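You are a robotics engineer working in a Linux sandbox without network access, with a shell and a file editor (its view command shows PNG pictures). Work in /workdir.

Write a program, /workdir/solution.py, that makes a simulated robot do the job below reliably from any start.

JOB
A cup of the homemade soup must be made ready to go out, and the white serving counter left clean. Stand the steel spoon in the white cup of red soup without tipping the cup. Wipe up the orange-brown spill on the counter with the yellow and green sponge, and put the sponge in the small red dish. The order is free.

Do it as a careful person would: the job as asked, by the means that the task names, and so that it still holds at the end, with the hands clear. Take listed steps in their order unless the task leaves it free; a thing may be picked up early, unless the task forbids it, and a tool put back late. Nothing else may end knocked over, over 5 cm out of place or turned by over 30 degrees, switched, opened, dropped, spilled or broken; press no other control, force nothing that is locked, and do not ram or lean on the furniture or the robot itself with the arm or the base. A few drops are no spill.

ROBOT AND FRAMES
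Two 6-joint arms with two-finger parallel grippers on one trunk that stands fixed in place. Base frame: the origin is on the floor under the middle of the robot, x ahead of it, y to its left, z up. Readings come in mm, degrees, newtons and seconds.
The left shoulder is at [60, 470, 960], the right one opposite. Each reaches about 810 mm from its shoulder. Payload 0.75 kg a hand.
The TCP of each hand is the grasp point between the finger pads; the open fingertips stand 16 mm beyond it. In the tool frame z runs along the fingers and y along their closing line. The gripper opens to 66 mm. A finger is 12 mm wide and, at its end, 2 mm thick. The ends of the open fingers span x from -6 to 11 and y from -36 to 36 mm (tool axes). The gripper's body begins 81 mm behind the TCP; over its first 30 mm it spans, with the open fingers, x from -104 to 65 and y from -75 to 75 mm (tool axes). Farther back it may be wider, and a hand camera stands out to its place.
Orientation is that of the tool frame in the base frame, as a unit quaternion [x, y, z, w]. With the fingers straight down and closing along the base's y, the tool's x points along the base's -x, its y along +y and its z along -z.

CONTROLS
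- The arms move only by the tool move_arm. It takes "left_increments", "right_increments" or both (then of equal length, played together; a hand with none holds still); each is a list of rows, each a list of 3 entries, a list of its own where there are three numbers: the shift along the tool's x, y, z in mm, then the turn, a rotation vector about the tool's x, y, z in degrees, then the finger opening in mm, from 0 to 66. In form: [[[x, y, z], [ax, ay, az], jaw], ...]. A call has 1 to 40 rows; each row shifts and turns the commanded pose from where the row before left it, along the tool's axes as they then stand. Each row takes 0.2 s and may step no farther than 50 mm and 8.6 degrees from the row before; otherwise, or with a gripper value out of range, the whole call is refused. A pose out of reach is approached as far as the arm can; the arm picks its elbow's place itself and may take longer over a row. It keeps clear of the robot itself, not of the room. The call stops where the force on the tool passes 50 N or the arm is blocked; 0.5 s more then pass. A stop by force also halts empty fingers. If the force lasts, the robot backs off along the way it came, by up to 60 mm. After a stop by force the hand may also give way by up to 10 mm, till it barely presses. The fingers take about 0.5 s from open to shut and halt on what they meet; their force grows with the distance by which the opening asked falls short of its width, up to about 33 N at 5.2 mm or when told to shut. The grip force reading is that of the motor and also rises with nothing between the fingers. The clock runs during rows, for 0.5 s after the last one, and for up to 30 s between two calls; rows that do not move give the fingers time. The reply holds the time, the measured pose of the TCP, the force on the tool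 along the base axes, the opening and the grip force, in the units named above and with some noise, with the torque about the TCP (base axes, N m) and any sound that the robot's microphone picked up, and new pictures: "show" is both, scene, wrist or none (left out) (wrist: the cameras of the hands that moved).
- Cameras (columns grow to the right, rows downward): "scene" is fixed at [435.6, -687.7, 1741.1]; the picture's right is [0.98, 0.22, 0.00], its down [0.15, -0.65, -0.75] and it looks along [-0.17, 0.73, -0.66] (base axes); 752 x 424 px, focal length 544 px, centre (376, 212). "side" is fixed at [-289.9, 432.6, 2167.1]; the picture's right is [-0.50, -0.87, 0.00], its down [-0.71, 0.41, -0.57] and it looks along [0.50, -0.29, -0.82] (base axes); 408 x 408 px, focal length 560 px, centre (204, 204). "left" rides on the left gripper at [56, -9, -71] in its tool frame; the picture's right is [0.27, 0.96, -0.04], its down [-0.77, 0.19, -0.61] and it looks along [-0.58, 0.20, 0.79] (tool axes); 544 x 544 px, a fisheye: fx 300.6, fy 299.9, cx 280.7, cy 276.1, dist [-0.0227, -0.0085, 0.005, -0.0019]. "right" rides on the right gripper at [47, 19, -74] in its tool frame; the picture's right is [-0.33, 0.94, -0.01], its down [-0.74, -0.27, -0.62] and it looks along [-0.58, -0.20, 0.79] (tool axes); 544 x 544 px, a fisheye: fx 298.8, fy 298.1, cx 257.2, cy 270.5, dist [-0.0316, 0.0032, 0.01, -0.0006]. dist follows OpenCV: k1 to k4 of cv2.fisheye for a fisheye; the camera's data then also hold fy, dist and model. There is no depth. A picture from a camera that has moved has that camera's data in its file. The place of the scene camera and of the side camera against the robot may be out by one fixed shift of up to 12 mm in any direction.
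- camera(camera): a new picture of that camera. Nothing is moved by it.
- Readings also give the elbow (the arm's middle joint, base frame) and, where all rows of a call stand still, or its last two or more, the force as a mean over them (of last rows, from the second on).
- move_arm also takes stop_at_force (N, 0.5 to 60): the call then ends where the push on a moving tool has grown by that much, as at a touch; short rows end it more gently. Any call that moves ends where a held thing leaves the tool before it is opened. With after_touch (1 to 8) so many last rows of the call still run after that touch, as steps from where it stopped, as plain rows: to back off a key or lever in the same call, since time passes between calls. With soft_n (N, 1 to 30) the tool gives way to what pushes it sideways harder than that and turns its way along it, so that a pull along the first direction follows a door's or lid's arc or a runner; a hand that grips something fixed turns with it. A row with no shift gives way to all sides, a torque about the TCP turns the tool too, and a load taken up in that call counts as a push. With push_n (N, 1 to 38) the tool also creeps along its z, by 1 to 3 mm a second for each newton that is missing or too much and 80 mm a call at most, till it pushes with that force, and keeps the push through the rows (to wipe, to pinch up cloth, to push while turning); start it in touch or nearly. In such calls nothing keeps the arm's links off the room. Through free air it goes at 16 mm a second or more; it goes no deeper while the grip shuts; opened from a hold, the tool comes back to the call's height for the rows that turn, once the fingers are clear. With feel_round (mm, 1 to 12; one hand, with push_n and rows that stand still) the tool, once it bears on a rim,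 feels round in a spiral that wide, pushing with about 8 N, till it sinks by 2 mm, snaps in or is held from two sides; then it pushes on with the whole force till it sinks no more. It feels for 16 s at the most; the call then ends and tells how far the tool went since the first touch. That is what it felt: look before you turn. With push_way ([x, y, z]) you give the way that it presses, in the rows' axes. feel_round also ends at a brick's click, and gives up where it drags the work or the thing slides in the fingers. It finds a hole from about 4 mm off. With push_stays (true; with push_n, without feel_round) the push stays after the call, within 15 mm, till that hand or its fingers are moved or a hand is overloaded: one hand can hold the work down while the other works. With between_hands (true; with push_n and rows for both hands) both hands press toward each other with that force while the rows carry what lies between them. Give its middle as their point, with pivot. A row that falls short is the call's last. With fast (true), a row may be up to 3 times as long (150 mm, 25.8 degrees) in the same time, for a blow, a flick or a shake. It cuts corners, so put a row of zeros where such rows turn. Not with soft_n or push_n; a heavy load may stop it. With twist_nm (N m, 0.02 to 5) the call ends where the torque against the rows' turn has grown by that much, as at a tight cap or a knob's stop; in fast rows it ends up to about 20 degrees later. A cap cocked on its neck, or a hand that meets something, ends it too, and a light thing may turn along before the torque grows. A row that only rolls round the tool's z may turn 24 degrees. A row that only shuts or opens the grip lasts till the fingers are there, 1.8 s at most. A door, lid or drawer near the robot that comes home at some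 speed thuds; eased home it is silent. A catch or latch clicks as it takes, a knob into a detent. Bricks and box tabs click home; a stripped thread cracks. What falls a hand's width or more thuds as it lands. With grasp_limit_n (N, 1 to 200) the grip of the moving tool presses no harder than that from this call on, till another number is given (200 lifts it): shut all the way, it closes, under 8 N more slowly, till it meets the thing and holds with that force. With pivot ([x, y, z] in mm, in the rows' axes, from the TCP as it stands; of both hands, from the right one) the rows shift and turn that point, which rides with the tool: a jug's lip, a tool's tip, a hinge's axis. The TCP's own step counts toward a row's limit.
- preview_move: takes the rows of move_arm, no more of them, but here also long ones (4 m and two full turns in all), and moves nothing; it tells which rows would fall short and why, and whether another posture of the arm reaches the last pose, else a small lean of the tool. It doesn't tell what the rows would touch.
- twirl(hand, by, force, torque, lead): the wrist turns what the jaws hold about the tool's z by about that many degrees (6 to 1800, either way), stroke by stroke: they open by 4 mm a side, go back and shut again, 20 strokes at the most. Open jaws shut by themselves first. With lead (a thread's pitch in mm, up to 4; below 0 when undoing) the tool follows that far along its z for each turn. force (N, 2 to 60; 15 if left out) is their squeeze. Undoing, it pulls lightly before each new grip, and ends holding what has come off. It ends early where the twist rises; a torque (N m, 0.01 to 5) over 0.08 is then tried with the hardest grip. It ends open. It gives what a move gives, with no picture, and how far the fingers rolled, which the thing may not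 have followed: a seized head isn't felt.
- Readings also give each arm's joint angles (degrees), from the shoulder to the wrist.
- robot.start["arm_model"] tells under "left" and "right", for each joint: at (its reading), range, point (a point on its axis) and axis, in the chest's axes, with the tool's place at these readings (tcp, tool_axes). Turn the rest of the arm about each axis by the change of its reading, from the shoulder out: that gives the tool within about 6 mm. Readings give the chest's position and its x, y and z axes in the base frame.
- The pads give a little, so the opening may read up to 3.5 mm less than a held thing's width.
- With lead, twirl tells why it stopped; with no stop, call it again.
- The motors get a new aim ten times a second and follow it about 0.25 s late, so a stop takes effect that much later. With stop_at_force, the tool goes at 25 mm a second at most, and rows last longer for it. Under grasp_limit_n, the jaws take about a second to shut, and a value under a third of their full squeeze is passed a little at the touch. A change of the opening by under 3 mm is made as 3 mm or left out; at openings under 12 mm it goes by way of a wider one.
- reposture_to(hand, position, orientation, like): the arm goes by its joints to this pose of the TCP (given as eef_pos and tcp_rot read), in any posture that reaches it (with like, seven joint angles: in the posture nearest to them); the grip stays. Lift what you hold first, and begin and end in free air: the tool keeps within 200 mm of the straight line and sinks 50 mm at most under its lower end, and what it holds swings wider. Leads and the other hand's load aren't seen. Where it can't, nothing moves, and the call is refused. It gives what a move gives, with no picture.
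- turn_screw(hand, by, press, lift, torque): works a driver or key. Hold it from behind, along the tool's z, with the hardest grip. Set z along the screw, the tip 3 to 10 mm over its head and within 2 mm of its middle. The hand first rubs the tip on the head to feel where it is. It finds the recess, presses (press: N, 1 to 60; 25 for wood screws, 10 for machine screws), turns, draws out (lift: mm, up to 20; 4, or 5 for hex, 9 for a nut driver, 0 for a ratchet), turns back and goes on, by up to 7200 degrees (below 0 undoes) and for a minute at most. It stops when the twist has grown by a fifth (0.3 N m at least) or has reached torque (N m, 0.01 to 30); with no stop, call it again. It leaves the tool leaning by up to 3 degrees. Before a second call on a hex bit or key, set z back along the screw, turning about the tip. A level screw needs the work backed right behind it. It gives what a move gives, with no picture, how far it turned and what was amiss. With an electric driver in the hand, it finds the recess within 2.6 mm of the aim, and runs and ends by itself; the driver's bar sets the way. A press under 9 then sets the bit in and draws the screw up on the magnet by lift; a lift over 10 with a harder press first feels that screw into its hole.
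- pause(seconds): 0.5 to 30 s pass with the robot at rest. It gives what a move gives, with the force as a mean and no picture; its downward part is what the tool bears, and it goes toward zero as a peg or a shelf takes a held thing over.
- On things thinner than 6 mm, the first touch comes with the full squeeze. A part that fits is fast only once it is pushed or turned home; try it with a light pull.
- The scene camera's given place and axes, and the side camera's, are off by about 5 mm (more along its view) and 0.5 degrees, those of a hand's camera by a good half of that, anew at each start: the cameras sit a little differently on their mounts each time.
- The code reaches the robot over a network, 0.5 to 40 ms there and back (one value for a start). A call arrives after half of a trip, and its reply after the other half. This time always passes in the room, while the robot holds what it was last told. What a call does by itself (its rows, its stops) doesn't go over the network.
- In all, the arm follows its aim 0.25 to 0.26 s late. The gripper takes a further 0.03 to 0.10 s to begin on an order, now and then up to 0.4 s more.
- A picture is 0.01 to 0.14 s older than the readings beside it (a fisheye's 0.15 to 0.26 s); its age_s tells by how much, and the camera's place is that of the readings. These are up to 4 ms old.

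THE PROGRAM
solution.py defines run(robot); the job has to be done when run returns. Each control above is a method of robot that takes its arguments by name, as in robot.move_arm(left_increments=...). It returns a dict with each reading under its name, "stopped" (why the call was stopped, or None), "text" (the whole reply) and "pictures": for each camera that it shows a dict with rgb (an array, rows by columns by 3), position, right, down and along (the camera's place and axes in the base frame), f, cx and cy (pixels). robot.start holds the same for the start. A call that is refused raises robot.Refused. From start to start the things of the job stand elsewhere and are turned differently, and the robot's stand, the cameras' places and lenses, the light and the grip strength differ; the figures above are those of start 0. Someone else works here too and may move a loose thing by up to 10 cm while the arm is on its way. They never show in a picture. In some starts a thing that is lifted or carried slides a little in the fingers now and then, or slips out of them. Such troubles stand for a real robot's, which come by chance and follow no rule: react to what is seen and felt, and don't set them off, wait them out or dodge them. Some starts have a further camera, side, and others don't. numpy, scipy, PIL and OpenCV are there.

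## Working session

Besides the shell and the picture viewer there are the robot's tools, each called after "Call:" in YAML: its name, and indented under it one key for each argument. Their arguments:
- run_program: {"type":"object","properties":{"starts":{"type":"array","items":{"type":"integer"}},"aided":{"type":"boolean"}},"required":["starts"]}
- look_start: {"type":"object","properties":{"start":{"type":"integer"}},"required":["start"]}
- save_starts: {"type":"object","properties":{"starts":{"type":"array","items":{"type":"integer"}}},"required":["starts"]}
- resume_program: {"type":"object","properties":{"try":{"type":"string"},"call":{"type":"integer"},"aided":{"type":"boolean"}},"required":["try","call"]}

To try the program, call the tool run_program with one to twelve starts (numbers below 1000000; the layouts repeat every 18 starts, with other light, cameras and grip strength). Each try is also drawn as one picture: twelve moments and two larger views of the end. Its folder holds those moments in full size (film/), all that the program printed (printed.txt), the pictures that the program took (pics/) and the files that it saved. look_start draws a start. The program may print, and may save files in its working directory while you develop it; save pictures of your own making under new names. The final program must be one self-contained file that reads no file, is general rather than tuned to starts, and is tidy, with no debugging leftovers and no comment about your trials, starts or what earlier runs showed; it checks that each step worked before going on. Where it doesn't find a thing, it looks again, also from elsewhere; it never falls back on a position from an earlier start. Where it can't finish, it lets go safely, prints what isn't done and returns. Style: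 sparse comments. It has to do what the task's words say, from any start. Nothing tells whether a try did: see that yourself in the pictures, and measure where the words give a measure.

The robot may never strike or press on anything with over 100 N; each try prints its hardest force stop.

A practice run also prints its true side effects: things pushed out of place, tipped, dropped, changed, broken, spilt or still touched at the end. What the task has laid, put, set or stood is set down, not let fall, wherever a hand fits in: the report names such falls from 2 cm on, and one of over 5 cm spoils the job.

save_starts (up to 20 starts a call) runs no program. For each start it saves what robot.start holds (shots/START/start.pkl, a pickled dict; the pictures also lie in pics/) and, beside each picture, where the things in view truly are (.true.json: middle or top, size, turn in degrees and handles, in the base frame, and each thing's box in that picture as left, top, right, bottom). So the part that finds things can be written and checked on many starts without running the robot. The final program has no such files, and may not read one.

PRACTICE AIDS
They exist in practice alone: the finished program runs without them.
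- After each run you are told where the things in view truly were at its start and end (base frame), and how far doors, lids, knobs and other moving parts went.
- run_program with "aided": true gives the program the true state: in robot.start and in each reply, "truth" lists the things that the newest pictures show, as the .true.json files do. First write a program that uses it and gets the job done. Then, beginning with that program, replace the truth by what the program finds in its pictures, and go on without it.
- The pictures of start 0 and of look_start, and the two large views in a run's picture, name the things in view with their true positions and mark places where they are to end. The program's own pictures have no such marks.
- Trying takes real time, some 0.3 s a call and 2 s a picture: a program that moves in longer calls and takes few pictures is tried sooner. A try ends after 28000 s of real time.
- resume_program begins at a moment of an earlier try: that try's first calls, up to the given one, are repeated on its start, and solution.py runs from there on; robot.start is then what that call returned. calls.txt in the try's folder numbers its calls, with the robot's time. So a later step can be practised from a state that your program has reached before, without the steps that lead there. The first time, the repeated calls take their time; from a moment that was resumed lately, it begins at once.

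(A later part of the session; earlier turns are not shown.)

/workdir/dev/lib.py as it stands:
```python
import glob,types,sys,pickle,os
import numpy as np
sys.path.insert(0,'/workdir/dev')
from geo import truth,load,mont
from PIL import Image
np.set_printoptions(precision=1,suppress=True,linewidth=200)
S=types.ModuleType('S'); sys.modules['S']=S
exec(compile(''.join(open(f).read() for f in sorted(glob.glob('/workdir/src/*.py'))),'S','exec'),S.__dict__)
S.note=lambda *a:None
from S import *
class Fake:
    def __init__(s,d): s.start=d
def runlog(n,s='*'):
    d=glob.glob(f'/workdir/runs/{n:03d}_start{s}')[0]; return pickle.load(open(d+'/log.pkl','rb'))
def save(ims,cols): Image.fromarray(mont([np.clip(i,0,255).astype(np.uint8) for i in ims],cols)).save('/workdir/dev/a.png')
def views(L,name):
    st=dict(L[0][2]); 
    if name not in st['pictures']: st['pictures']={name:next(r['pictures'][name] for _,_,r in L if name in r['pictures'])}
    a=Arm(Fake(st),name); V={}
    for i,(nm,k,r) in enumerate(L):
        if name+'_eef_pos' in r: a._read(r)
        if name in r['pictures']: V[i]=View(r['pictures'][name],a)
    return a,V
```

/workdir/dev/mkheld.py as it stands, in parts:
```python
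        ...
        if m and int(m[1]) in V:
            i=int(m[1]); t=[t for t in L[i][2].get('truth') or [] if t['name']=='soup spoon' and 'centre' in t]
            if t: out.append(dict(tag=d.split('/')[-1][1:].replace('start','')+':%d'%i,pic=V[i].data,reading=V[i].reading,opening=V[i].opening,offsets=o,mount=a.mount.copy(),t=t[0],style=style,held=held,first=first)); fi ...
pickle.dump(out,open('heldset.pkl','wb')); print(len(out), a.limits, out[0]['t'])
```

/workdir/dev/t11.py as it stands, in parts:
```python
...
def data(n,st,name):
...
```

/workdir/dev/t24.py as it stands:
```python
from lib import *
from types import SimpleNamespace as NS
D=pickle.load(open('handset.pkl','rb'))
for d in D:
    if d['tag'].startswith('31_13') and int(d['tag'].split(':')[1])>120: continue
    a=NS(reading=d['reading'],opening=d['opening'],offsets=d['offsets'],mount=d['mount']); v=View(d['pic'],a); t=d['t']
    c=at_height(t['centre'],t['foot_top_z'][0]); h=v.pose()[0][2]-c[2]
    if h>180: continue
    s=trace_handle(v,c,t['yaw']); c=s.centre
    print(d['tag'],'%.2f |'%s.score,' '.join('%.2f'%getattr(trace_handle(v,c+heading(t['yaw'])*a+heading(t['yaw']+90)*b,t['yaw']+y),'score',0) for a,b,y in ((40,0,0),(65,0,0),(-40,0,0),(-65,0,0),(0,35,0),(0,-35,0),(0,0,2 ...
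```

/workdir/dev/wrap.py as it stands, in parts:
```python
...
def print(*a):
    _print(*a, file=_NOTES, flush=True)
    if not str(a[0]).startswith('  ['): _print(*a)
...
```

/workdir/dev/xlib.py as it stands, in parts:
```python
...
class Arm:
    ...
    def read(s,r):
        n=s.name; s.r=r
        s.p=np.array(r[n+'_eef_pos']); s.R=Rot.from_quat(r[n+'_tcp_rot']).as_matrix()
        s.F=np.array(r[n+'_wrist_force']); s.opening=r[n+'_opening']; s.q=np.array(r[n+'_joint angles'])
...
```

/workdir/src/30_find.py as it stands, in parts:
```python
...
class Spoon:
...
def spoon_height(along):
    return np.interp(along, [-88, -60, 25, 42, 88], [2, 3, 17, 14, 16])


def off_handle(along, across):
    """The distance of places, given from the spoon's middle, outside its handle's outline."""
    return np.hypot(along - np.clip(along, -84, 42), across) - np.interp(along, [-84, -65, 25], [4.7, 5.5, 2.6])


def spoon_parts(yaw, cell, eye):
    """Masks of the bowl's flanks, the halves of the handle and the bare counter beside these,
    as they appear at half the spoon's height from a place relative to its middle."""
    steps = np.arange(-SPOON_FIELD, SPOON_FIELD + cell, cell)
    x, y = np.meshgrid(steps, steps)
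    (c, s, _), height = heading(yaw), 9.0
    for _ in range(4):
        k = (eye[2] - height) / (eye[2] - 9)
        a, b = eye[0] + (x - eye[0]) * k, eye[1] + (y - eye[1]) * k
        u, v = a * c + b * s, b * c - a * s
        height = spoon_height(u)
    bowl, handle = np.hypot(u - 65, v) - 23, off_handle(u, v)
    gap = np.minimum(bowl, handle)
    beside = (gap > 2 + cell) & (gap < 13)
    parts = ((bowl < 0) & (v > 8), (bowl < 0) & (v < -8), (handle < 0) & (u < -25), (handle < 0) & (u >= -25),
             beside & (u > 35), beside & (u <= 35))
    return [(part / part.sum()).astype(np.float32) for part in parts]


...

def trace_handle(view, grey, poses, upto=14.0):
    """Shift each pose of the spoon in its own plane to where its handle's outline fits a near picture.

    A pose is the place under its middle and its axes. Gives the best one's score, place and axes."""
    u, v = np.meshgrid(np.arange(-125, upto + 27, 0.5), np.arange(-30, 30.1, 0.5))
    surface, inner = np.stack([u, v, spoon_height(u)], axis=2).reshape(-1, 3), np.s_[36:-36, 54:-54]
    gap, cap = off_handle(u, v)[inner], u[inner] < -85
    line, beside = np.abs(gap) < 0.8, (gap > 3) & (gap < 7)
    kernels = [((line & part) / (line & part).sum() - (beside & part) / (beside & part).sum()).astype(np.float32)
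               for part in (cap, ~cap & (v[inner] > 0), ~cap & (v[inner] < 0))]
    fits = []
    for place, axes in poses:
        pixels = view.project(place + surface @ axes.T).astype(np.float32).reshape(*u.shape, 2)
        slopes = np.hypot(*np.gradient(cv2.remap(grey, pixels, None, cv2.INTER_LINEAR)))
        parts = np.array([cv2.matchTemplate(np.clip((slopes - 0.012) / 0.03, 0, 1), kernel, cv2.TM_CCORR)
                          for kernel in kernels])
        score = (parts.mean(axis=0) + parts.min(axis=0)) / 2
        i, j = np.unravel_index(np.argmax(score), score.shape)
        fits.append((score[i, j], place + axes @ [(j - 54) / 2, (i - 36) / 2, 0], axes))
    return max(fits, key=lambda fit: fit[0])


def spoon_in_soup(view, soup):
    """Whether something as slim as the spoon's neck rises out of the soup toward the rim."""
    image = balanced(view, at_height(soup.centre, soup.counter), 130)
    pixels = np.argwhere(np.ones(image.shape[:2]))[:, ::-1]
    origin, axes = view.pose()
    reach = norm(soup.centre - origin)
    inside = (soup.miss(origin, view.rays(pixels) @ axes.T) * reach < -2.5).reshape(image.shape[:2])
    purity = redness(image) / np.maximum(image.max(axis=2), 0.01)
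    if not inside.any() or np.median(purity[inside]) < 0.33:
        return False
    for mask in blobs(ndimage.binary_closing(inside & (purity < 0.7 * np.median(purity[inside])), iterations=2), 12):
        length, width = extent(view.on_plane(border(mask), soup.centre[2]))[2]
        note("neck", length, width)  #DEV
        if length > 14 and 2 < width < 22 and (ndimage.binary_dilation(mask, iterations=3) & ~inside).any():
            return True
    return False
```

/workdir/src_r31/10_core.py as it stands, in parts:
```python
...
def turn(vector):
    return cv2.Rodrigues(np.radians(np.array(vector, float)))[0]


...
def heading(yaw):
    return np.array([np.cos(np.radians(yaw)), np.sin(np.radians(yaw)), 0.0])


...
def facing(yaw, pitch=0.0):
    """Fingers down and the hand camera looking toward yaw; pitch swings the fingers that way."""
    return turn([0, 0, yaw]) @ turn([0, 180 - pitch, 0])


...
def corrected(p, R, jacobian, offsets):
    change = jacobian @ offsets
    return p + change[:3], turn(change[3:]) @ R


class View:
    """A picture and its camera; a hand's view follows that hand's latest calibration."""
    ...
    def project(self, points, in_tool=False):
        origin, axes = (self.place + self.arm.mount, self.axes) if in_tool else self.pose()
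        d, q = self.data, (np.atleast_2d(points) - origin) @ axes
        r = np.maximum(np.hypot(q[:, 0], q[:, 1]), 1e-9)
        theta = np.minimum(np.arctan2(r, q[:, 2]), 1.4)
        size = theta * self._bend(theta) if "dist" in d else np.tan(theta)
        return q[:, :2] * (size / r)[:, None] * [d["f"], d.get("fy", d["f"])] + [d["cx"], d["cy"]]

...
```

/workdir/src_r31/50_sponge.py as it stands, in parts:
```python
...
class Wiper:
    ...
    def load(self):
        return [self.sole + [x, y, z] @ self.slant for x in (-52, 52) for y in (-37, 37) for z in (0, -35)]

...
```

View /workdir/dev/a.png

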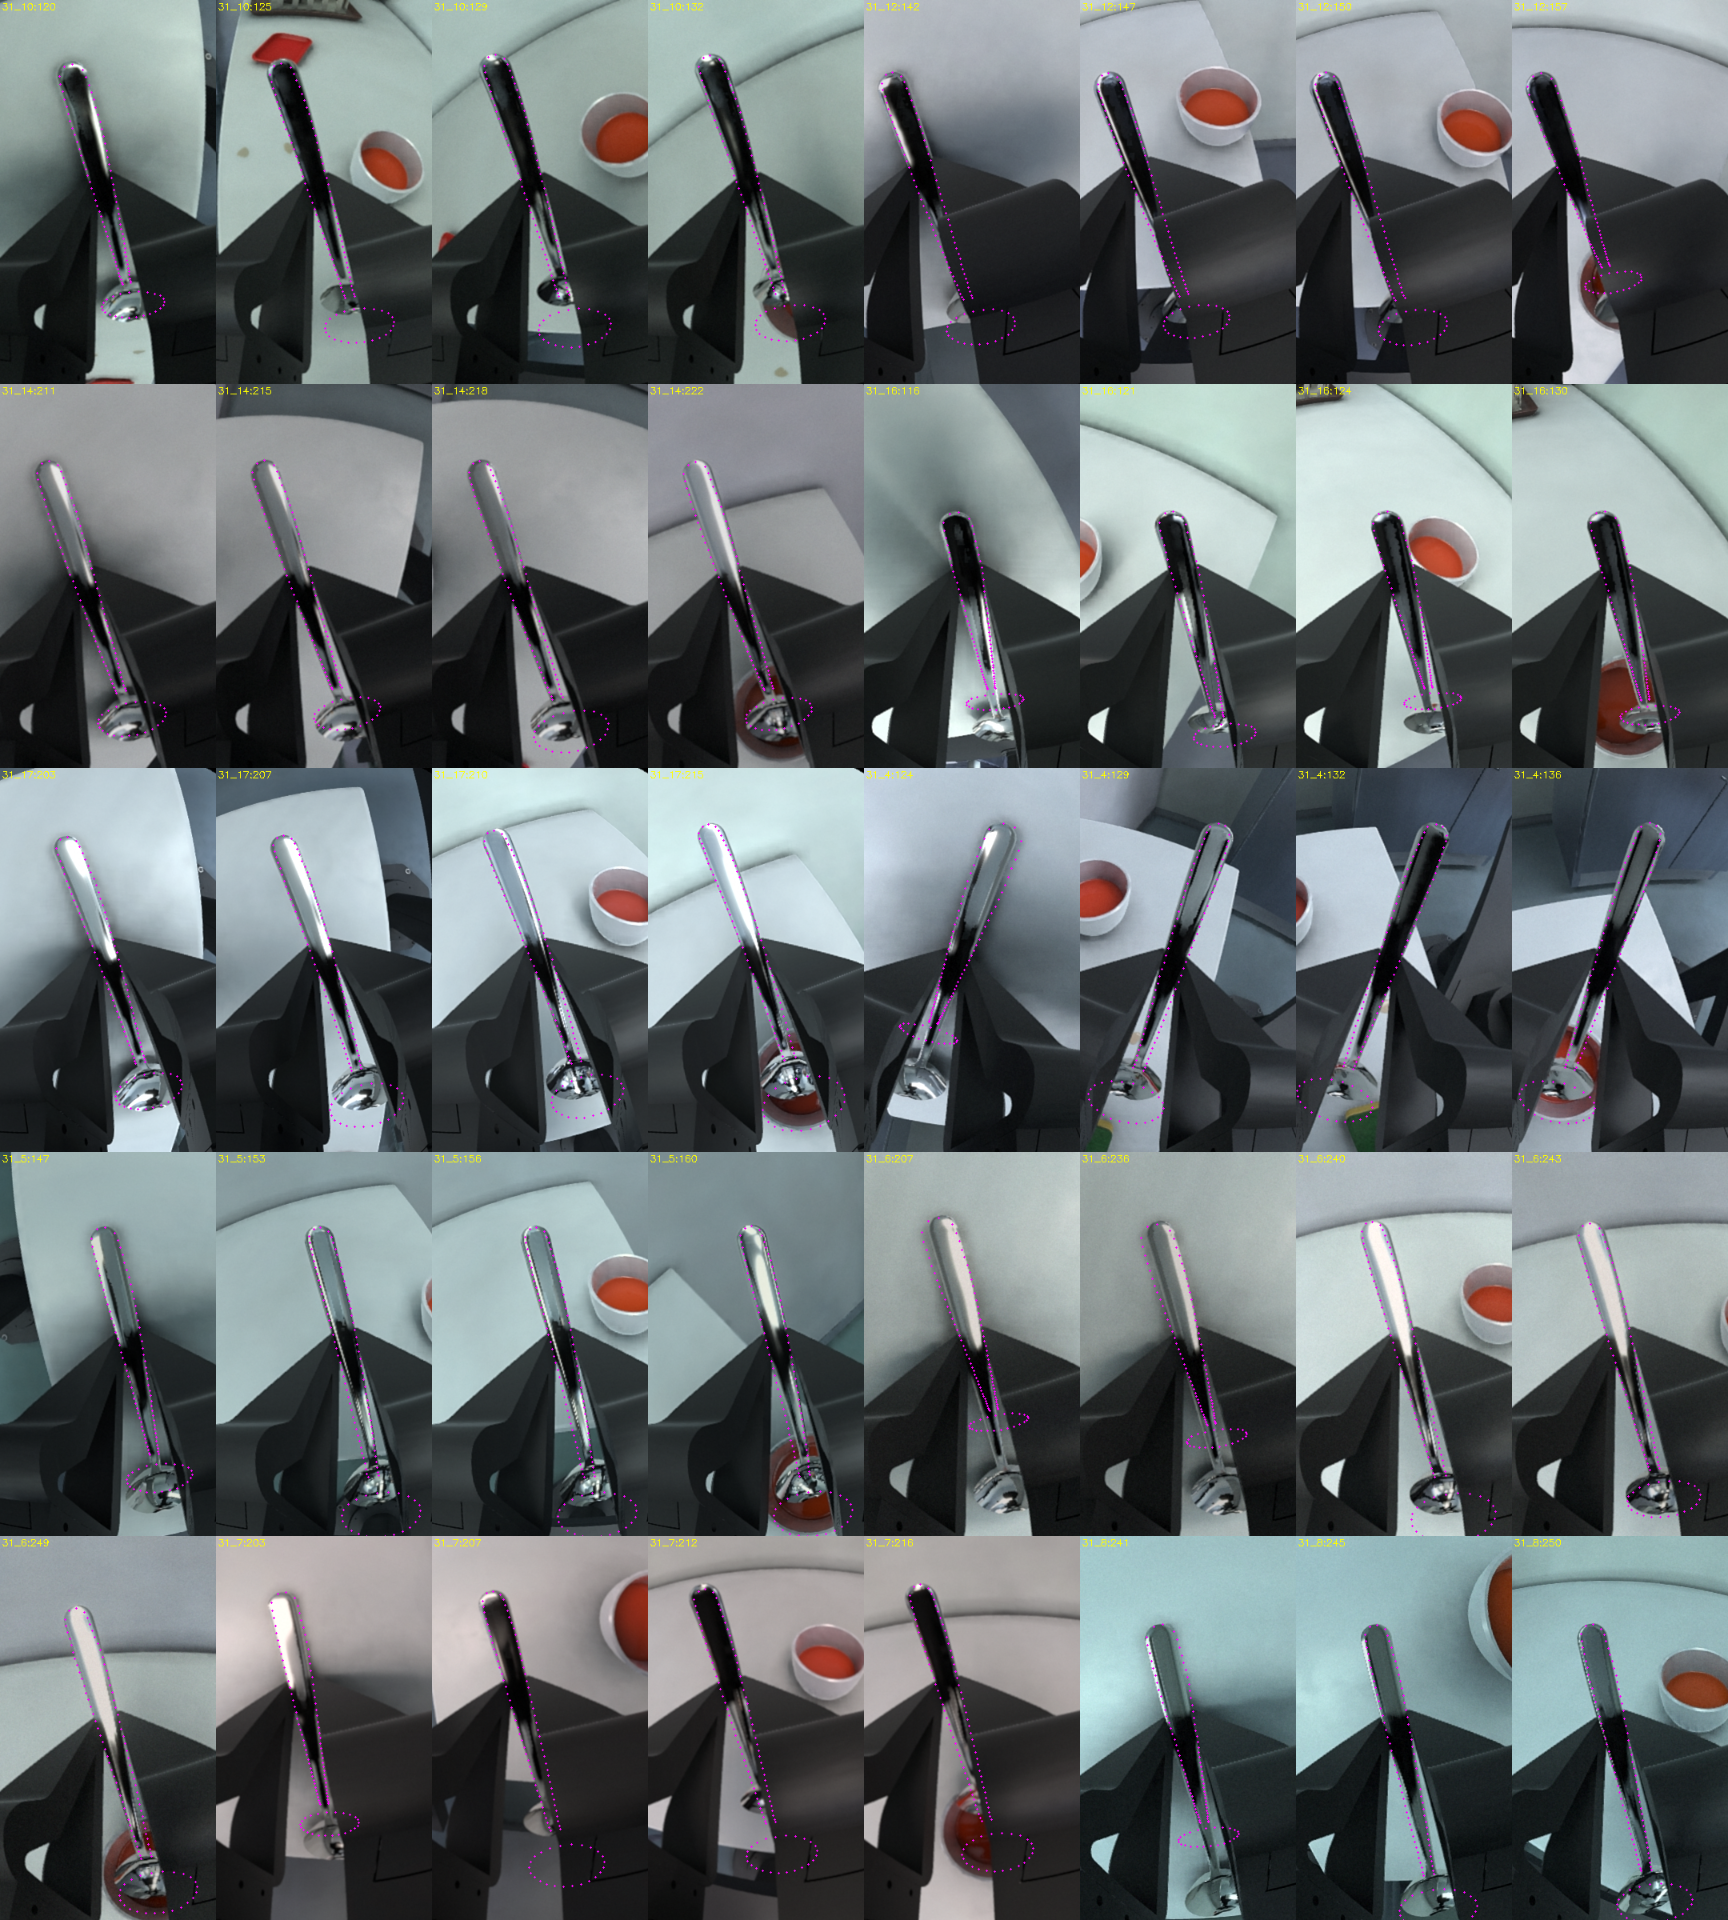

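```bash
cd /workdir/dev && cat > t26.py <<'E'
from lib import *
from types import SimpleNamespace as NS
D=pickle.load(open('heldset.pkl','rb')); ims=[]
for d in D[:43]:
    a=NS(reading=d['reading'],opening=d['opening'],offsets=d['offsets'],mount=d['mount']); view=View(d['pic'],a); t=d['t']
    p,R=corrected(*d['reading'],d['offsets'])
    if d['first']:
        pitch=float(d['style'].split()[0]); A0=facing(0,pitch).T; m0=d['held']-A0[:,2]*9
    grey=view.rgb.mean(axis=2); grey/=np.percentile(grey[:220,150:400],70)
    u, v = np.meshgrid(np.arange(-102, -30, 0.25), np.arange(-12, 12.1, 0.25))
    surface=np.stack([u, v, spoon_height(u)], axis=2).reshape(-1, 3)
    g=cv2.remap(grey,view.project(m0+surface@A0.T,True).astype(np.float32).reshape(*u.shape,2),None,cv2.INTER_LINEAR)
    g8=np.clip(g*190,0,255).astype(np.uint8); e=cv2.Canny(g8,14,28,L2gradient=True)
    im=np.dstack([np.r_[g8,e]]*3).copy(); im[97:][np.abs(off_handle(u,v))<0.13]=(255,0,255); cv2.putText(im,d['tag']+' L%d'%t['size'][0],(2,12),0,.4,(255,255,0)); ims.append(im)
save(ims,6)
E
python3 t26.py
```

```text
(no output)
```

View /workdir/dev/a.png

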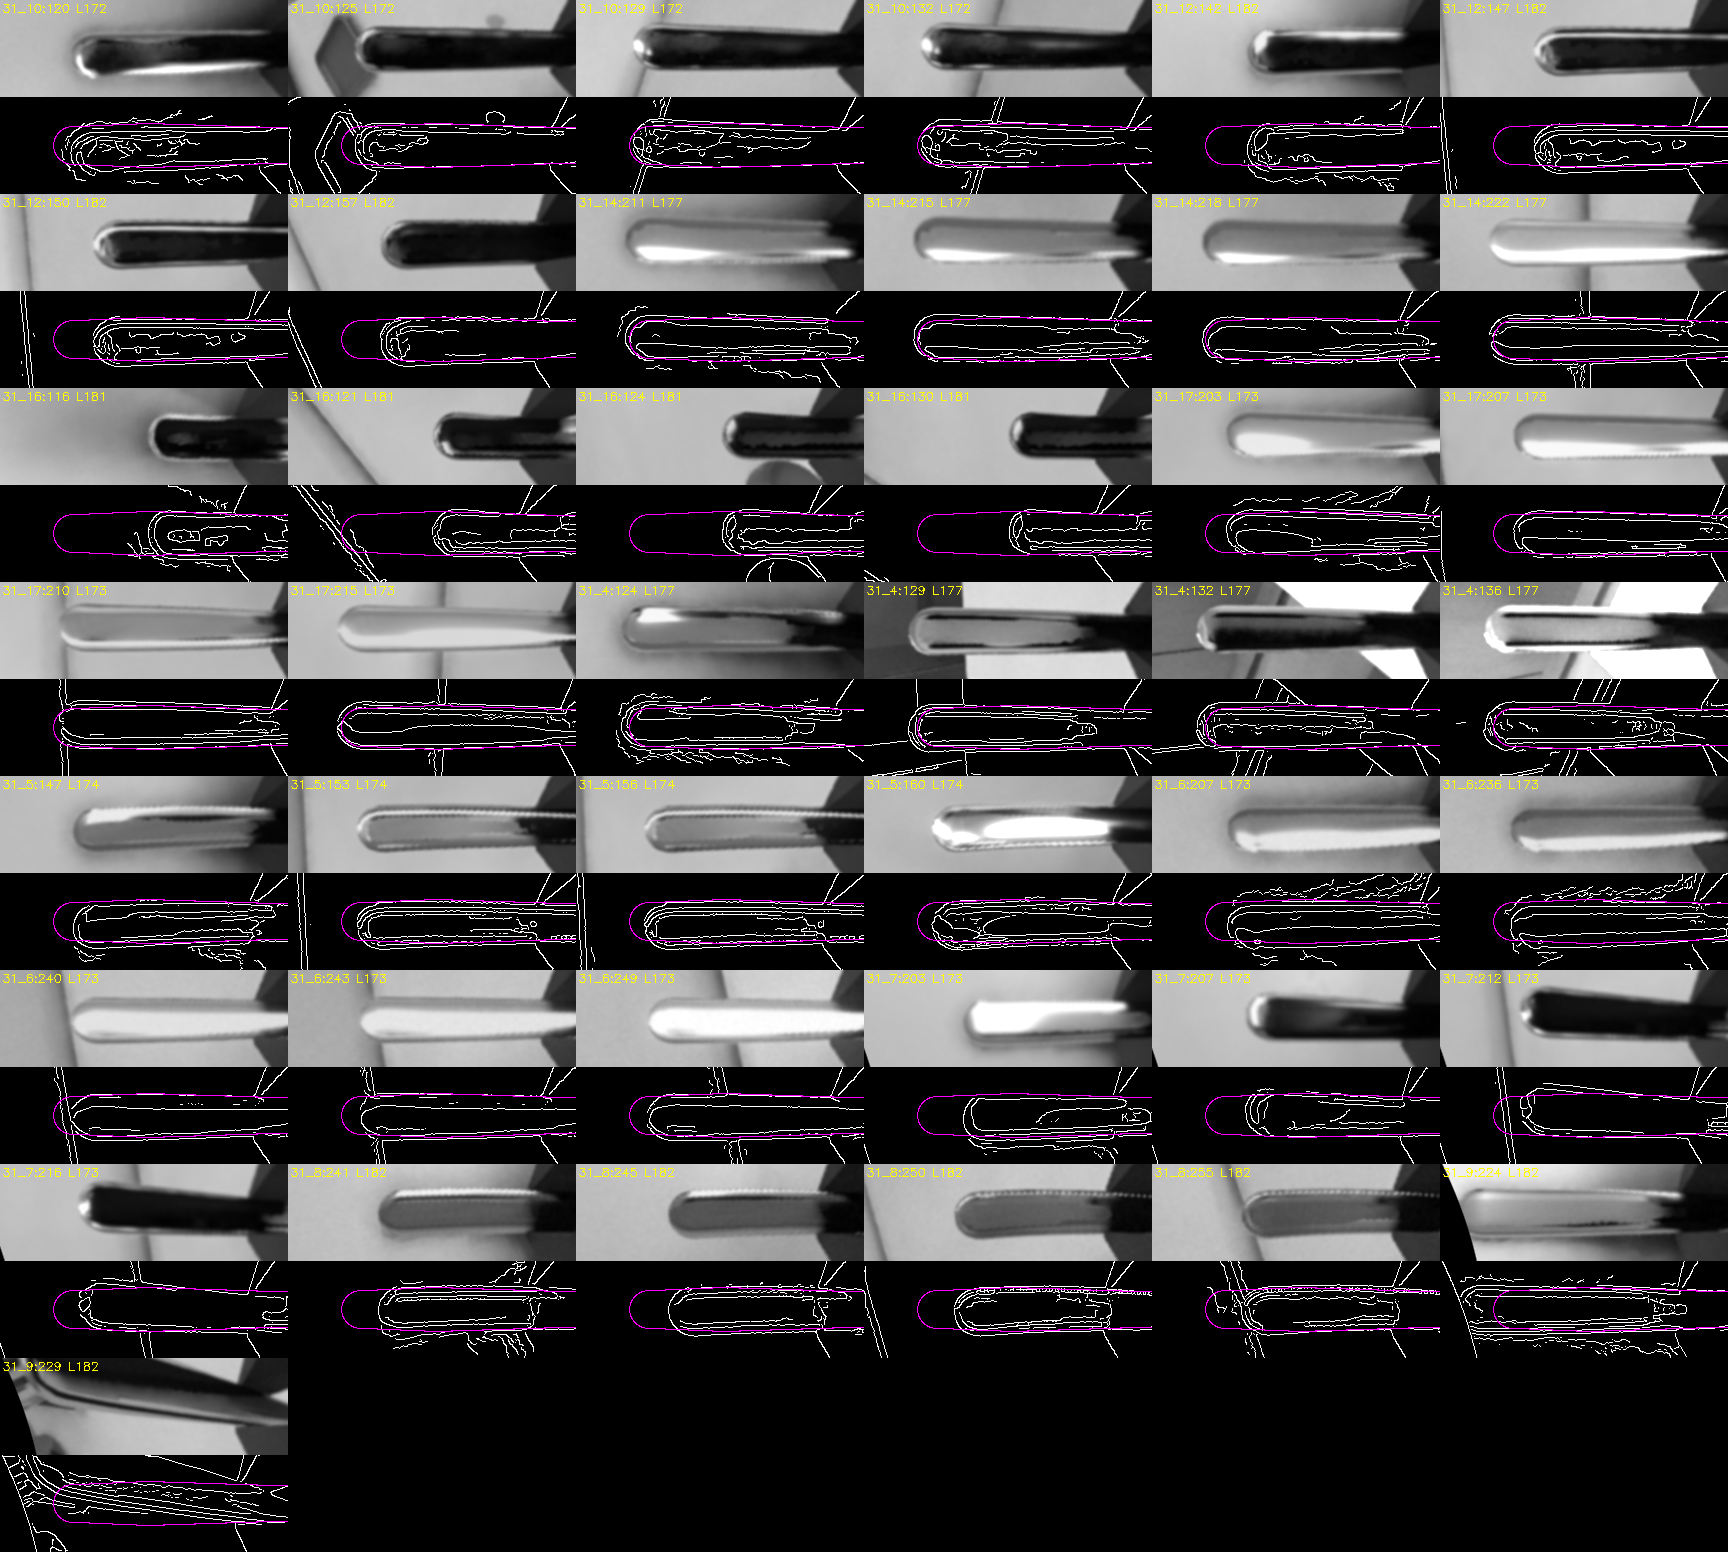

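```bash
cd /workdir && python3 - <<'E'
p='src/30_find.py'; s=open(p).read()
a=s.index('def trace_handle'); b=s.index('def spoon_in_soup')
new='''def handle_outline(gap):
    """Points so far outside the handle's end and its two sides, from the place under the spoon's middle."""
    u = np.linspace(-80, -25, 14)
    end = [[-83, 0, 2] + heading(a) * (handle_width(-83) / 2 + gap) for a in np.linspace(115, 245, len(u))]
    return np.array([end] + [np.c_[u, side * (handle_width(u) / 2 + gap), spoon_height(u)] for side in (-1, 1)])


def handle_scores(view, places, axes, gap):
    """For each pose of the spoon, how well the picture has edges on the handle's outline and none beside it."""
    grey = view.rgb.mean(axis=2)
    edges = np.clip((np.hypot(*np.gradient(grey / np.percentile(grey, 85))) - 0.01) / 0.03, 0, 1).astype(np.float32)
    outlines = np.array([handle_outline(gap * k) for k in (0, 1, 1.7)])
    points = places[:, None] + outlines.reshape(-1, 3) @ np.swapaxes(axes, -1, -2)
    pixels = view.project(points.reshape(-1, 3)).astype(np.float32).reshape(len(places), -1, 2)
    found = cv2.remap(edges, pixels, None, cv2.INTER_LINEAR).reshape(-1, *outlines.shape[:3]).mean(axis=3)
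    parts = found[:, 0] - found[:, 1:].mean(axis=1)
    return (parts.mean(axis=1) + parts.min(axis=1)) / 2


def trace_spoon(view, near, yaw):
    """The lying spoon's exact place, from a near picture."""
    shifts = np.array(list(product(np.arange(-26, 26.1), np.arange(-18, 18.1), [0])))
    fits = []
    for angle in yaw + np.arange(-9, 9.1):
        axes = turn([0, 0, angle])
        scores = handle_scores(view, near + shifts @ axes.T, axes, 3.3)
        fits.append(Spoon(near + axes @ shifts[scores.argmax()], angle, scores.max()))
    best = max(fits, key=lambda spoon: spoon.score)
    return best if best.score > 0.38 else None


'''
s=s[:a]+new+s[b:]
a=s.index('def off_handle'); b=s.index('def spoon_parts')
s=s[:a]+'''def handle_width(along):
    return np.interp(along, [-83, 30], [11.4, 5.5])


'''+s[b:]
s=s.replace("    bowl, handle = np.hypot(u - 65, v) - 23, off_handle(u, v)\n","    bowl, handle = np.hypot(u - 65, v) - 23, np.hypot(u - np.clip(u, -83, 42), v) - handle_width(u) / 2\n")
open(p,'w').write(s)
E
cd dev && cat > t25.py <<'E'
from lib import *
from types import SimpleNamespace as NS
D=pickle.load(open('heldset.pkl','rb')); ims=[]; G=float(sys.argv[1]); line=''
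for d in D:
    if len(sys.argv)>2 and not d['tag'].startswith(sys.argv[2]): continue
    a=NS(reading=d['reading'],opening=d['opening'],offsets=d['offsets'],mount=d['mount']); v=View(d['pic'],a); t=d['t']
    p,R=corrected(*d['reading'],d['offsets']); c=R.T@(t['centre']-p)
    if d['first']:
        pitch=float(d['style'].split()[0]); A0=facing(0,pitch).T; m0=d['held']-A0[:,2]*9
        u0=(np.array([2.5,0,9])-m0)@A0[:,0]; grip=m0+A0@[u0,0,spoon_height(u0)]; line+='\n'
    C=[(th,s) for th in range(-10,71,2) for s in range(-28,13)]
    axes=np.array([A0@turn([0,th,0]) for th,s in C]); places=np.array([grip-A@[u0+s,0,spoon_height(u0+s)] for A,(th,s) in zip(axes,C)])
    sc=handle_scores(v,p+places@R.T,R@axes,G); k=sc.argmax(); pl,ax=p+R@places[k],R@axes[k]
    line+=('%s %.2f %s t%.0f/%d'%(d['tag'][3:],sc[k],C[k],np.degrees(np.arccos(ax[2,2])),t['tilt'])).ljust(34)
    im=np.array(v.data['rgb']).copy()
    for q in v.project(pl+handle_outline(0).reshape(-1,3)@ax.T): cv2.circle(im,tuple(q.round().astype(int)),1,(255,0,255),-1)
    for an in range(0,360,15): cv2.circle(im,tuple(v.project(pl+ax@([65,0,16]+heading(an)*23))[0].round().astype(int)),1,(255,0,255),-1)
    im=im[:480,150:420].copy(); cv2.putText(im,d['tag'],(2,12),0,.4,(255,255,0)); ims.append(cv2.resize(im,None,fx=.7,fy=.7))
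save(ims[:44],11); print(line)
E
python3 t25.py 1.2;python3 t25.py 1.6
sed -i 's/trace_handle/trace_spoon/g' t22.py t24.py; python3 t24.py
```

```text
10:120 0.47 (-10, -3) t10/0       10:125 0.71 (0, -3) t60/63        10:129 0.73 (2, -1) t62/63        10:132 0.70 (4, -2) t64/64        
12:142 0.52 (-8, -9) t12/0        12:147 0.48 (-2, -10) t48/50      12:150 0.44 (-10, -9) t41/51      12:157 0.53 (-4, -9) t48/52       
14:211 0.58 (0, 1) t2/1           14:215 0.67 (4, 0) t4/2           14:218 0.71 (0, 1) t1/2           14:222 0.62 (4, 0) t55/52         
16:116 0.37 (2, -23) t3/2         16:121 0.41 (2, -22) t61/63       16:124 0.52 (2, -22) t62/64       16:130 0.61 (2, -22) t64/65       
17:203 0.61 (2, -6) t1/2          17:207 0.85 (2, -6) t3/4          17:210 0.60 (12, -5) t61/54       17:215 0.79 (8, -2) t58/53        
4:124 0.49 (10, 1) t10/1          4:129 0.64 (6, 1) t57/51          4:132 0.60 (0, 2) t50/51          4:136 0.60 (2, 2) t53/50          
5:147 0.59 (-10, -2) t13/1        5:153 0.38 (-4, -3) t47/54        5:156 0.33 (-6, -3) t45/54        5:160 0.71 (-10, -1) t41/57       
6:207 0.58 (-10, -1) t10/1        
6:236 0.60 (-10, 0) t10/2         6:240 0.48 (-4, -4) t46/50        6:243 0.53 (-2, -4) t50/51        6:249 0.48 (0, -5) t51/50         
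7:203 0.54 (-10, -8) t9/0         7:207 0.55 (0, -10) t1/9          7:212 0.51 (8, -10) t59/69        7:216 0.45 (8, -8) t59/69         
8:241 0.47 (0, -9) t1/13          8:245 0.59 (-10, -7) t11/14       8:250 0.63 (-6, -8) t44/54        8:255 0.51 (-8, -7) t44/57        
9:224 0.33 (4, 8) t5/1            9:229 0.47 (40, 9) t104/111       9:234 0.50 (38, 7) t102/110       9:240 0.12 (-10, -18) t62/142     
9:297 0.13 (38, 2) t38/84         9:301 0.16 (26, 9) t121/62        9:304 0.14 (44, -7) t132/60       9:310 0.15 (46, 1) t135/59        

10:120 0.51 (-10, -3) t10/0       10:125 0.75 (0, -3) t60/63        10:129 0.76 (2, -1) t62/63        10:132 0.74 (4, -2) t64/64        
12:142 0.56 (-8, -9) t12/0        12:147 0.55 (-2, -10) t48/50      12:150 0.58 (-8, -9) t43/51       12:157 0.69 (-6, -9) t46/52       
14:211 0.65 (0, 1) t2/1           14:215 0.76 (2, 0) t2/2           14:218 0.78 (4, 0) t3/2           14:222 0.70 (4, 0) t55/52         
16:116 0.46 (-2, -23) t1/2        16:121 0.49 (6, -22) t65/63       16:124 0.56 (2, -23) t62/64       16:130 0.67 (2, -22) t64/65       
17:203 0.61 (2, -6) t1/2          17:207 0.88 (2, -6) t3/4          17:210 0.61 (12, -5) t61/54       17:215 0.80 (8, -2) t58/53        
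4:124 0.55 (-6, 4) t6/1           4:129 0.73 (6, 1) t57/51          4:132 0.74 (-6, 4) t44/51         4:136 0.78 (0, 2) t51/50          
5:147 0.73 (-10, -2) t13/1        5:153 0.63 (-10, -1) t41/54       5:156 0.53 (-10, -1) t41/54       5:160 0.76 (-10, -1) t41/57       
6:207 0.71 (-10, -1) t10/1        
6:236 0.60 (-10, 0) t10/2         6:240 0.53 (-2, -5) t48/50        6:243 0.64 (0, -5) t52/51         6:249 0.66 (-2, -5) t49/50        
7:203 0.56 (-10, -8) t9/0         7:207 0.61 (0, -10) t1/9          7:212 0.60 (6, -10) t57/69        7:216 0.54 (2, -8) t53/69         
8:241 0.52 (0, -9) t1/13          8:245 0.70 (0, -10) t1/14         8:250 0.77 (-6, -8) t44/54        8:255 0.56 (-8, -7) t44/57        
9:224 0.40 (4, 8) t5/1            9:229 0.53 (40, 9) t104/111       9:234 0.59 (38, 7) t102/110       9:240 0.16 (-10, -18) t62/142     
9:297 0.14 (38, 2) t38/84         9:301 0.20 (22, 3) t118/62        9:304 0.15 (48, -2) t134/60       9:310 0.17 (46, -1) t135/59       
31_10:102 0.67 | 0.47 0.00 0.45 0.00 0.00 0.00 0.39
31_10:105 0.70 | 0.44 0.00 0.46 0.00 0.00 0.00 0.41
31_12:121 0.54 | 0.43 0.41 0.00 0.00 0.00 0.00 0.00
31_12:125 0.71 | 0.41 0.43 0.00 0.00 0.00 0.00 0.00
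31_13:114 0.56 | 0.39 0.38 0.00 0.00 0.00 0.00 0.00
31_13:119 0.70 | 0.62 0.50 0.00 0.00 0.00 0.00 0.00
31_14:191 0.55 | 0.00 0.00 0.00 0.00 0.00 0.00 0.00
31_14:194 0.59 | 0.40 0.00 0.00 0.00 0.00 0.00 0.00
31_16:94 0.78 | 0.54 0.00 0.00 0.00 0.00 0.00 0.00
31_16:99 0.68 | 0.43 0.00 0.00 0.00 0.00 0.00 0.00
31_17:185 0.54 | 0.61 0.00 0.00 0.00 0.00 0.00 0.00
31_17:188 0.65 | 0.55 0.39 0.00 0.00 0.00 0.00 0.00
31_4:107 0.58 | 0.00 0.00 0.00 0.00 0.00 0.00 0.00
31_4:110 0.63 | 0.00 0.00 0.00 0.00 0.00 0.00 0.00
31_5:128 0.61 | 0.00 0.00 0.00 0.00 0.00 0.00 0.00
31_5:133 0.77 | 0.43 0.00 0.00 0.00 0.00 0.00 0.00
31_6:187 0.57 | 0.38 0.00 0.00 0.00 0.00 0.00 0.00
31_6:192 0.60 | 0.00 0.00 0.00 0.00 0.00 0.00 0.00
31_6:216 0.75 | 0.00 0.00 0.00 0.00 0.00 0.00 0.00
31_6:220 0.78 | 0.00 0.00 0.00 0.00 0.00 0.00 0.00
31_7:182 0.61 | 0.00 0.00 0.00 0.00 0.00 0.00 0.00
31_7:187 0.63 | 0.62 0.00 0.00 0.00 0.00 0.00 0.00
31_8:209 0.46 | 0.00 0.00 0.00 0.00 0.00 0.00 0.00
31_8:221 0.71 | 0.00 0.00 0.00 0.00 0.00 0.00 0.00
31_8:224 0.75 | 0.41 0.41 0.00 0.00 0.00 0.00 0.00Traceback (most recent call last):
  File "/workdir/dev/t24.py", line 9, in <module>
    s=trace_spoon(v,c,t['yaw']); c=s.centre
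                                   ^^^^^^^^
AttributeError: 'NoneType' object has no attribute 'centre'
```

View /workdir/dev/a.png

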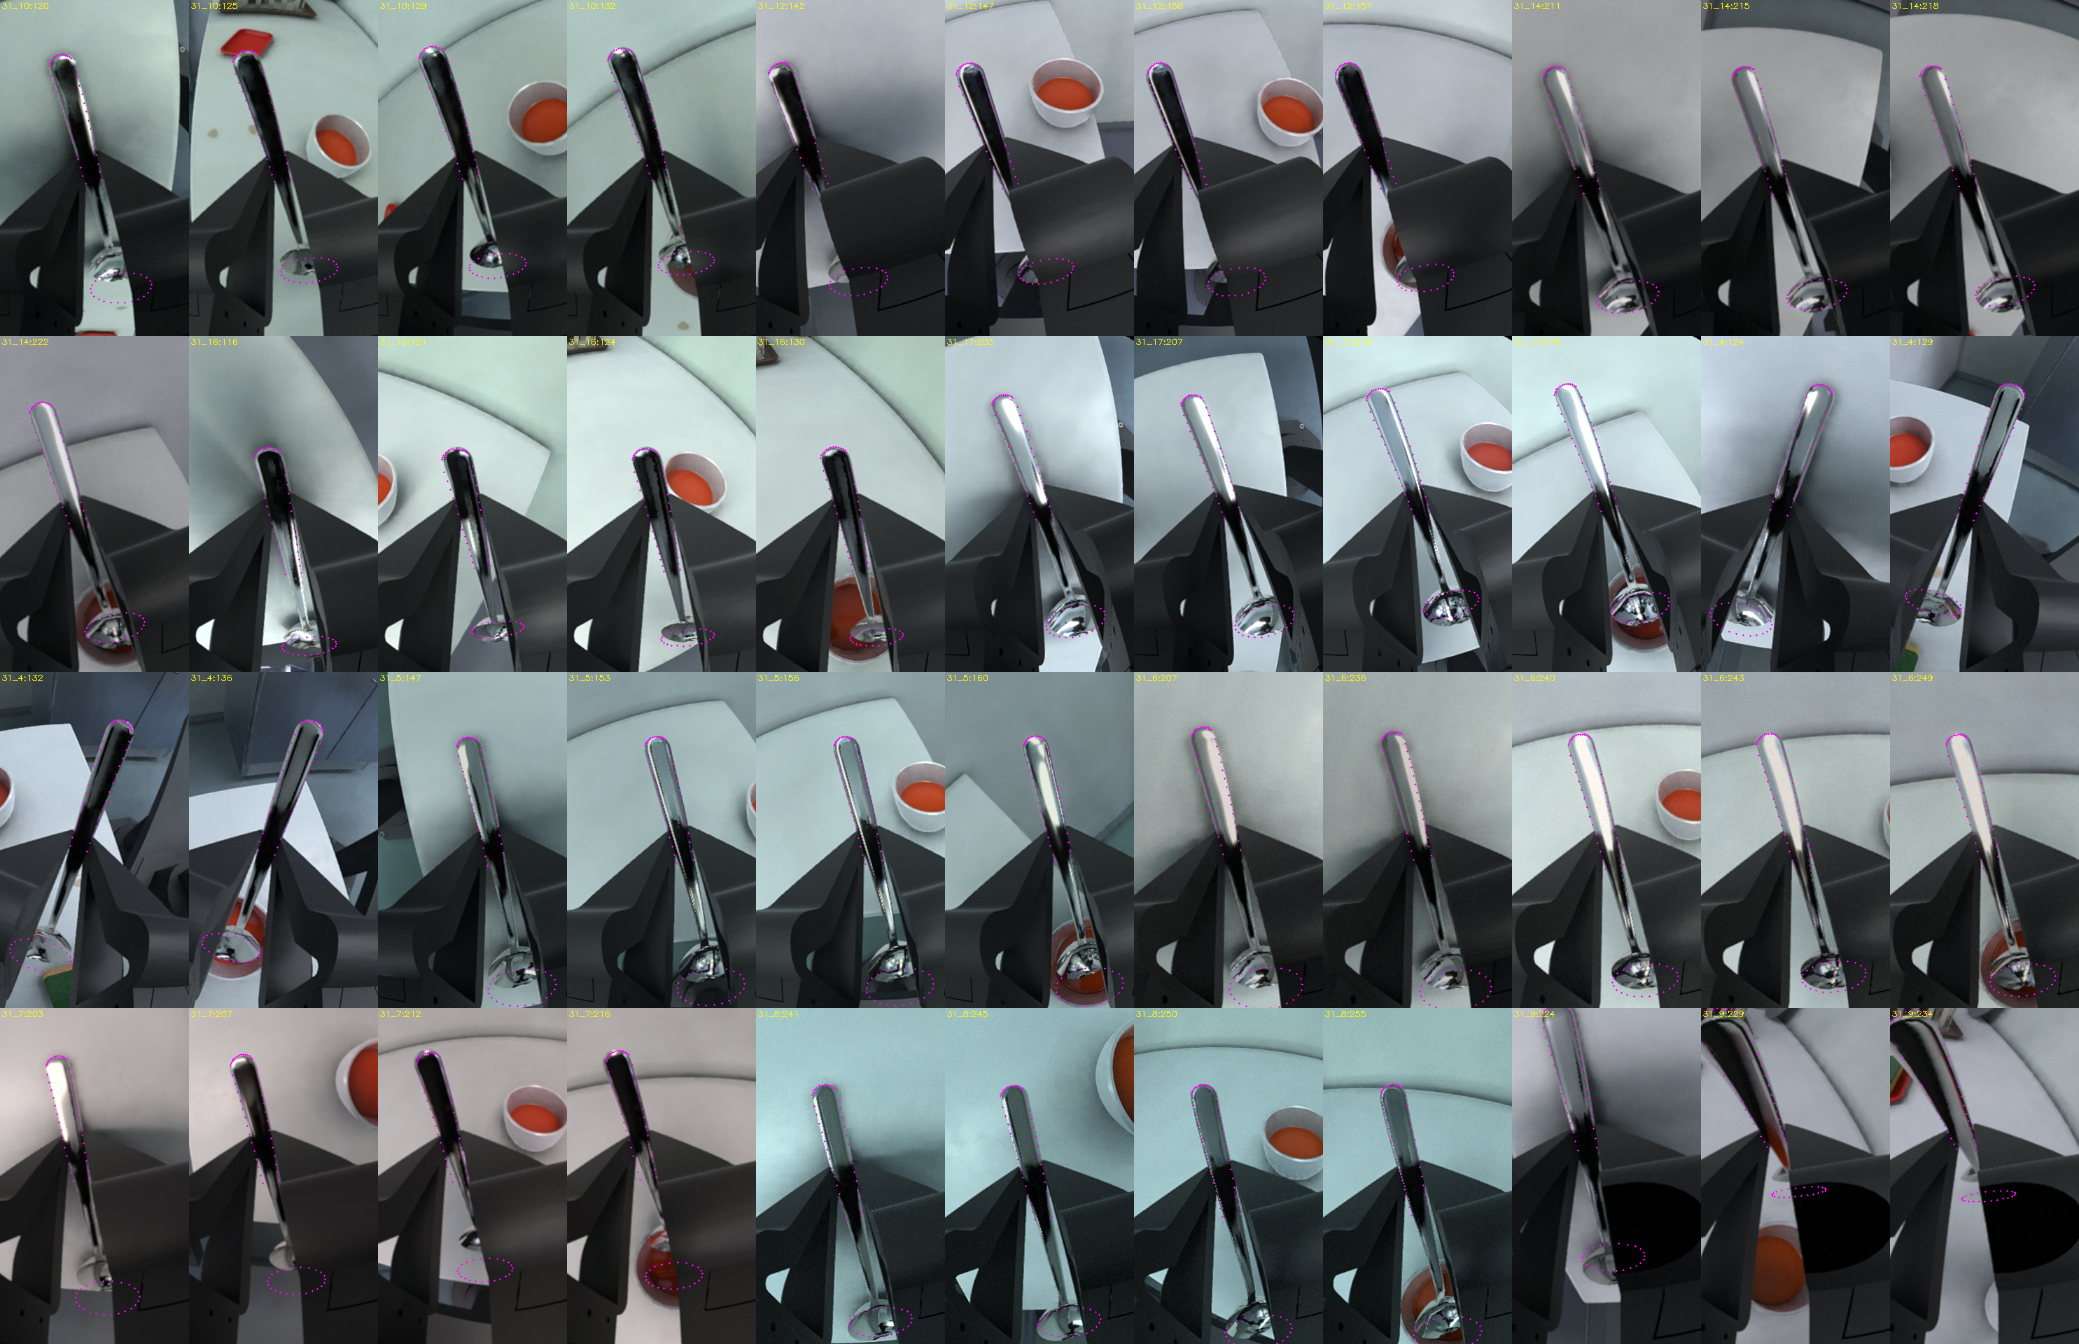

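```bash
cd /workdir/dev && cat > t21.py <<'E'
from lib import *
import cv2
ims=[]
for s,name,lo,hi in ((9,'right',200,207),(9,'left',272,298),(4,'left',146,160)):
    L=runlog(31,s)
    for i in range(lo,hi):
        if name not in L[i][2]['pictures']: continue
        im=np.array(L[i][2]['pictures'][name]['rgb']); t=[t for t in L[i][2]['truth'] if t['name']=='soup spoon']
        im=cv2.resize(im,None,fx=.8,fy=.8); cv2.putText(im,'%d:%d %s'%(s,i,t and (t[0].get('centre'),t[0].get('tilt'))),(2,14),0,.45,(255,255,0)); ims.append(im)
save(ims,4)
E
python3 t21.py; sed -n '/TRUE away/,$p' ../runs/031_start4/notes.txt | head -12; grep -A12 " held " ../runs/031_start6/notes.txt | head -20
```

```text
147 TRUE away [8.0 -41.0 65.0] 106.0 43 believed
151 cup 1 [440.9 575.1 989.2] 124.6 [77.5 81.4] [0.0 -0.5 -0.4 3.3 1.4 1.1] miss 7.97 0.33
151 cup 1 [440.9 575.1 989.2] 120.5 [77.5 81.4] [0.0 -0.5 -0.4 3.3 1.4 1.1] miss 7.97 0.33
154 cup 1 [440.7 575.4 989.4] 10.0 [77.6 81.4] [0.0 -0.5 -0.3 3.3 1.2 1.1] miss 8.87 0.23
154 cup 1 [440.7 575.4 989.4] 120.5 [77.6 81.4] [0.0 -0.5 -0.3 3.3 1.2 1.1] miss 8.87 0.23
157 cup 1 [440.6 573.1 989.2] 179.4 [77.5 81.4] [0.0 -0.5 -0.4 3.3 1.5 1.1] miss 6.73 0.32
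157 cup 1 [440.6 573.1 989.2] 120.5 [77.5 81.4] [0.0 -0.5 -0.4 3.3 1.5 1.1] miss 6.73 0.32
Trouble: the spoon is not seen in the cup
164 spoon ([284.0 25.0 953.5] 47.0 0.34)
167 spoon None
Trouble: the spoon is not where it was seen
187 spoon None
205 held [-24.2 -0.0 2.5]
207 hold 8.10 26.1
  [208 row 4 (right hand): the held thing left the tool]
208 hold 0.00 20.2
Trouble: the spoon is not in the fingers
213 spoon ([401.0 -65.0 931.7] 86.0 0.75)
213 style right (-10 0 0)
216 spoon ([400.0 -70.0 931.7] 85.0 0.73)
220 spoon ([400.0 -68.0 931.7] 85.0 0.71)
234 shut [-2.4 1.0 -0.6] 8.40 931.5
234 spoon ([400.0 -68.0 931.5] 85.0 0.71)
234 held [-28.0 -0.0 2.1]
236 hold 8.40 26.4
237 hold 8.40 25.8
237 glance 0.41 [-139.1 57.7 155.7]
240 hold 8.40 26.1
240 cup 1 [559.1 -88.3 966.8] 91.1 [75.6 80.5] [-0.0 -0.2 -0.1 -0.1 1.3 1.7] miss 0.46 0.36
240 glance 0.26 [-111.3 105.9 154.6]
243 hold 8.40 26.4
243 cup 2 [559.7 -88.6 966.8] 91.1 [75.6 80.5] [-0.0 -0.2 -0.1 -0.1 1.4 1.7] miss 0.45 0.40
```

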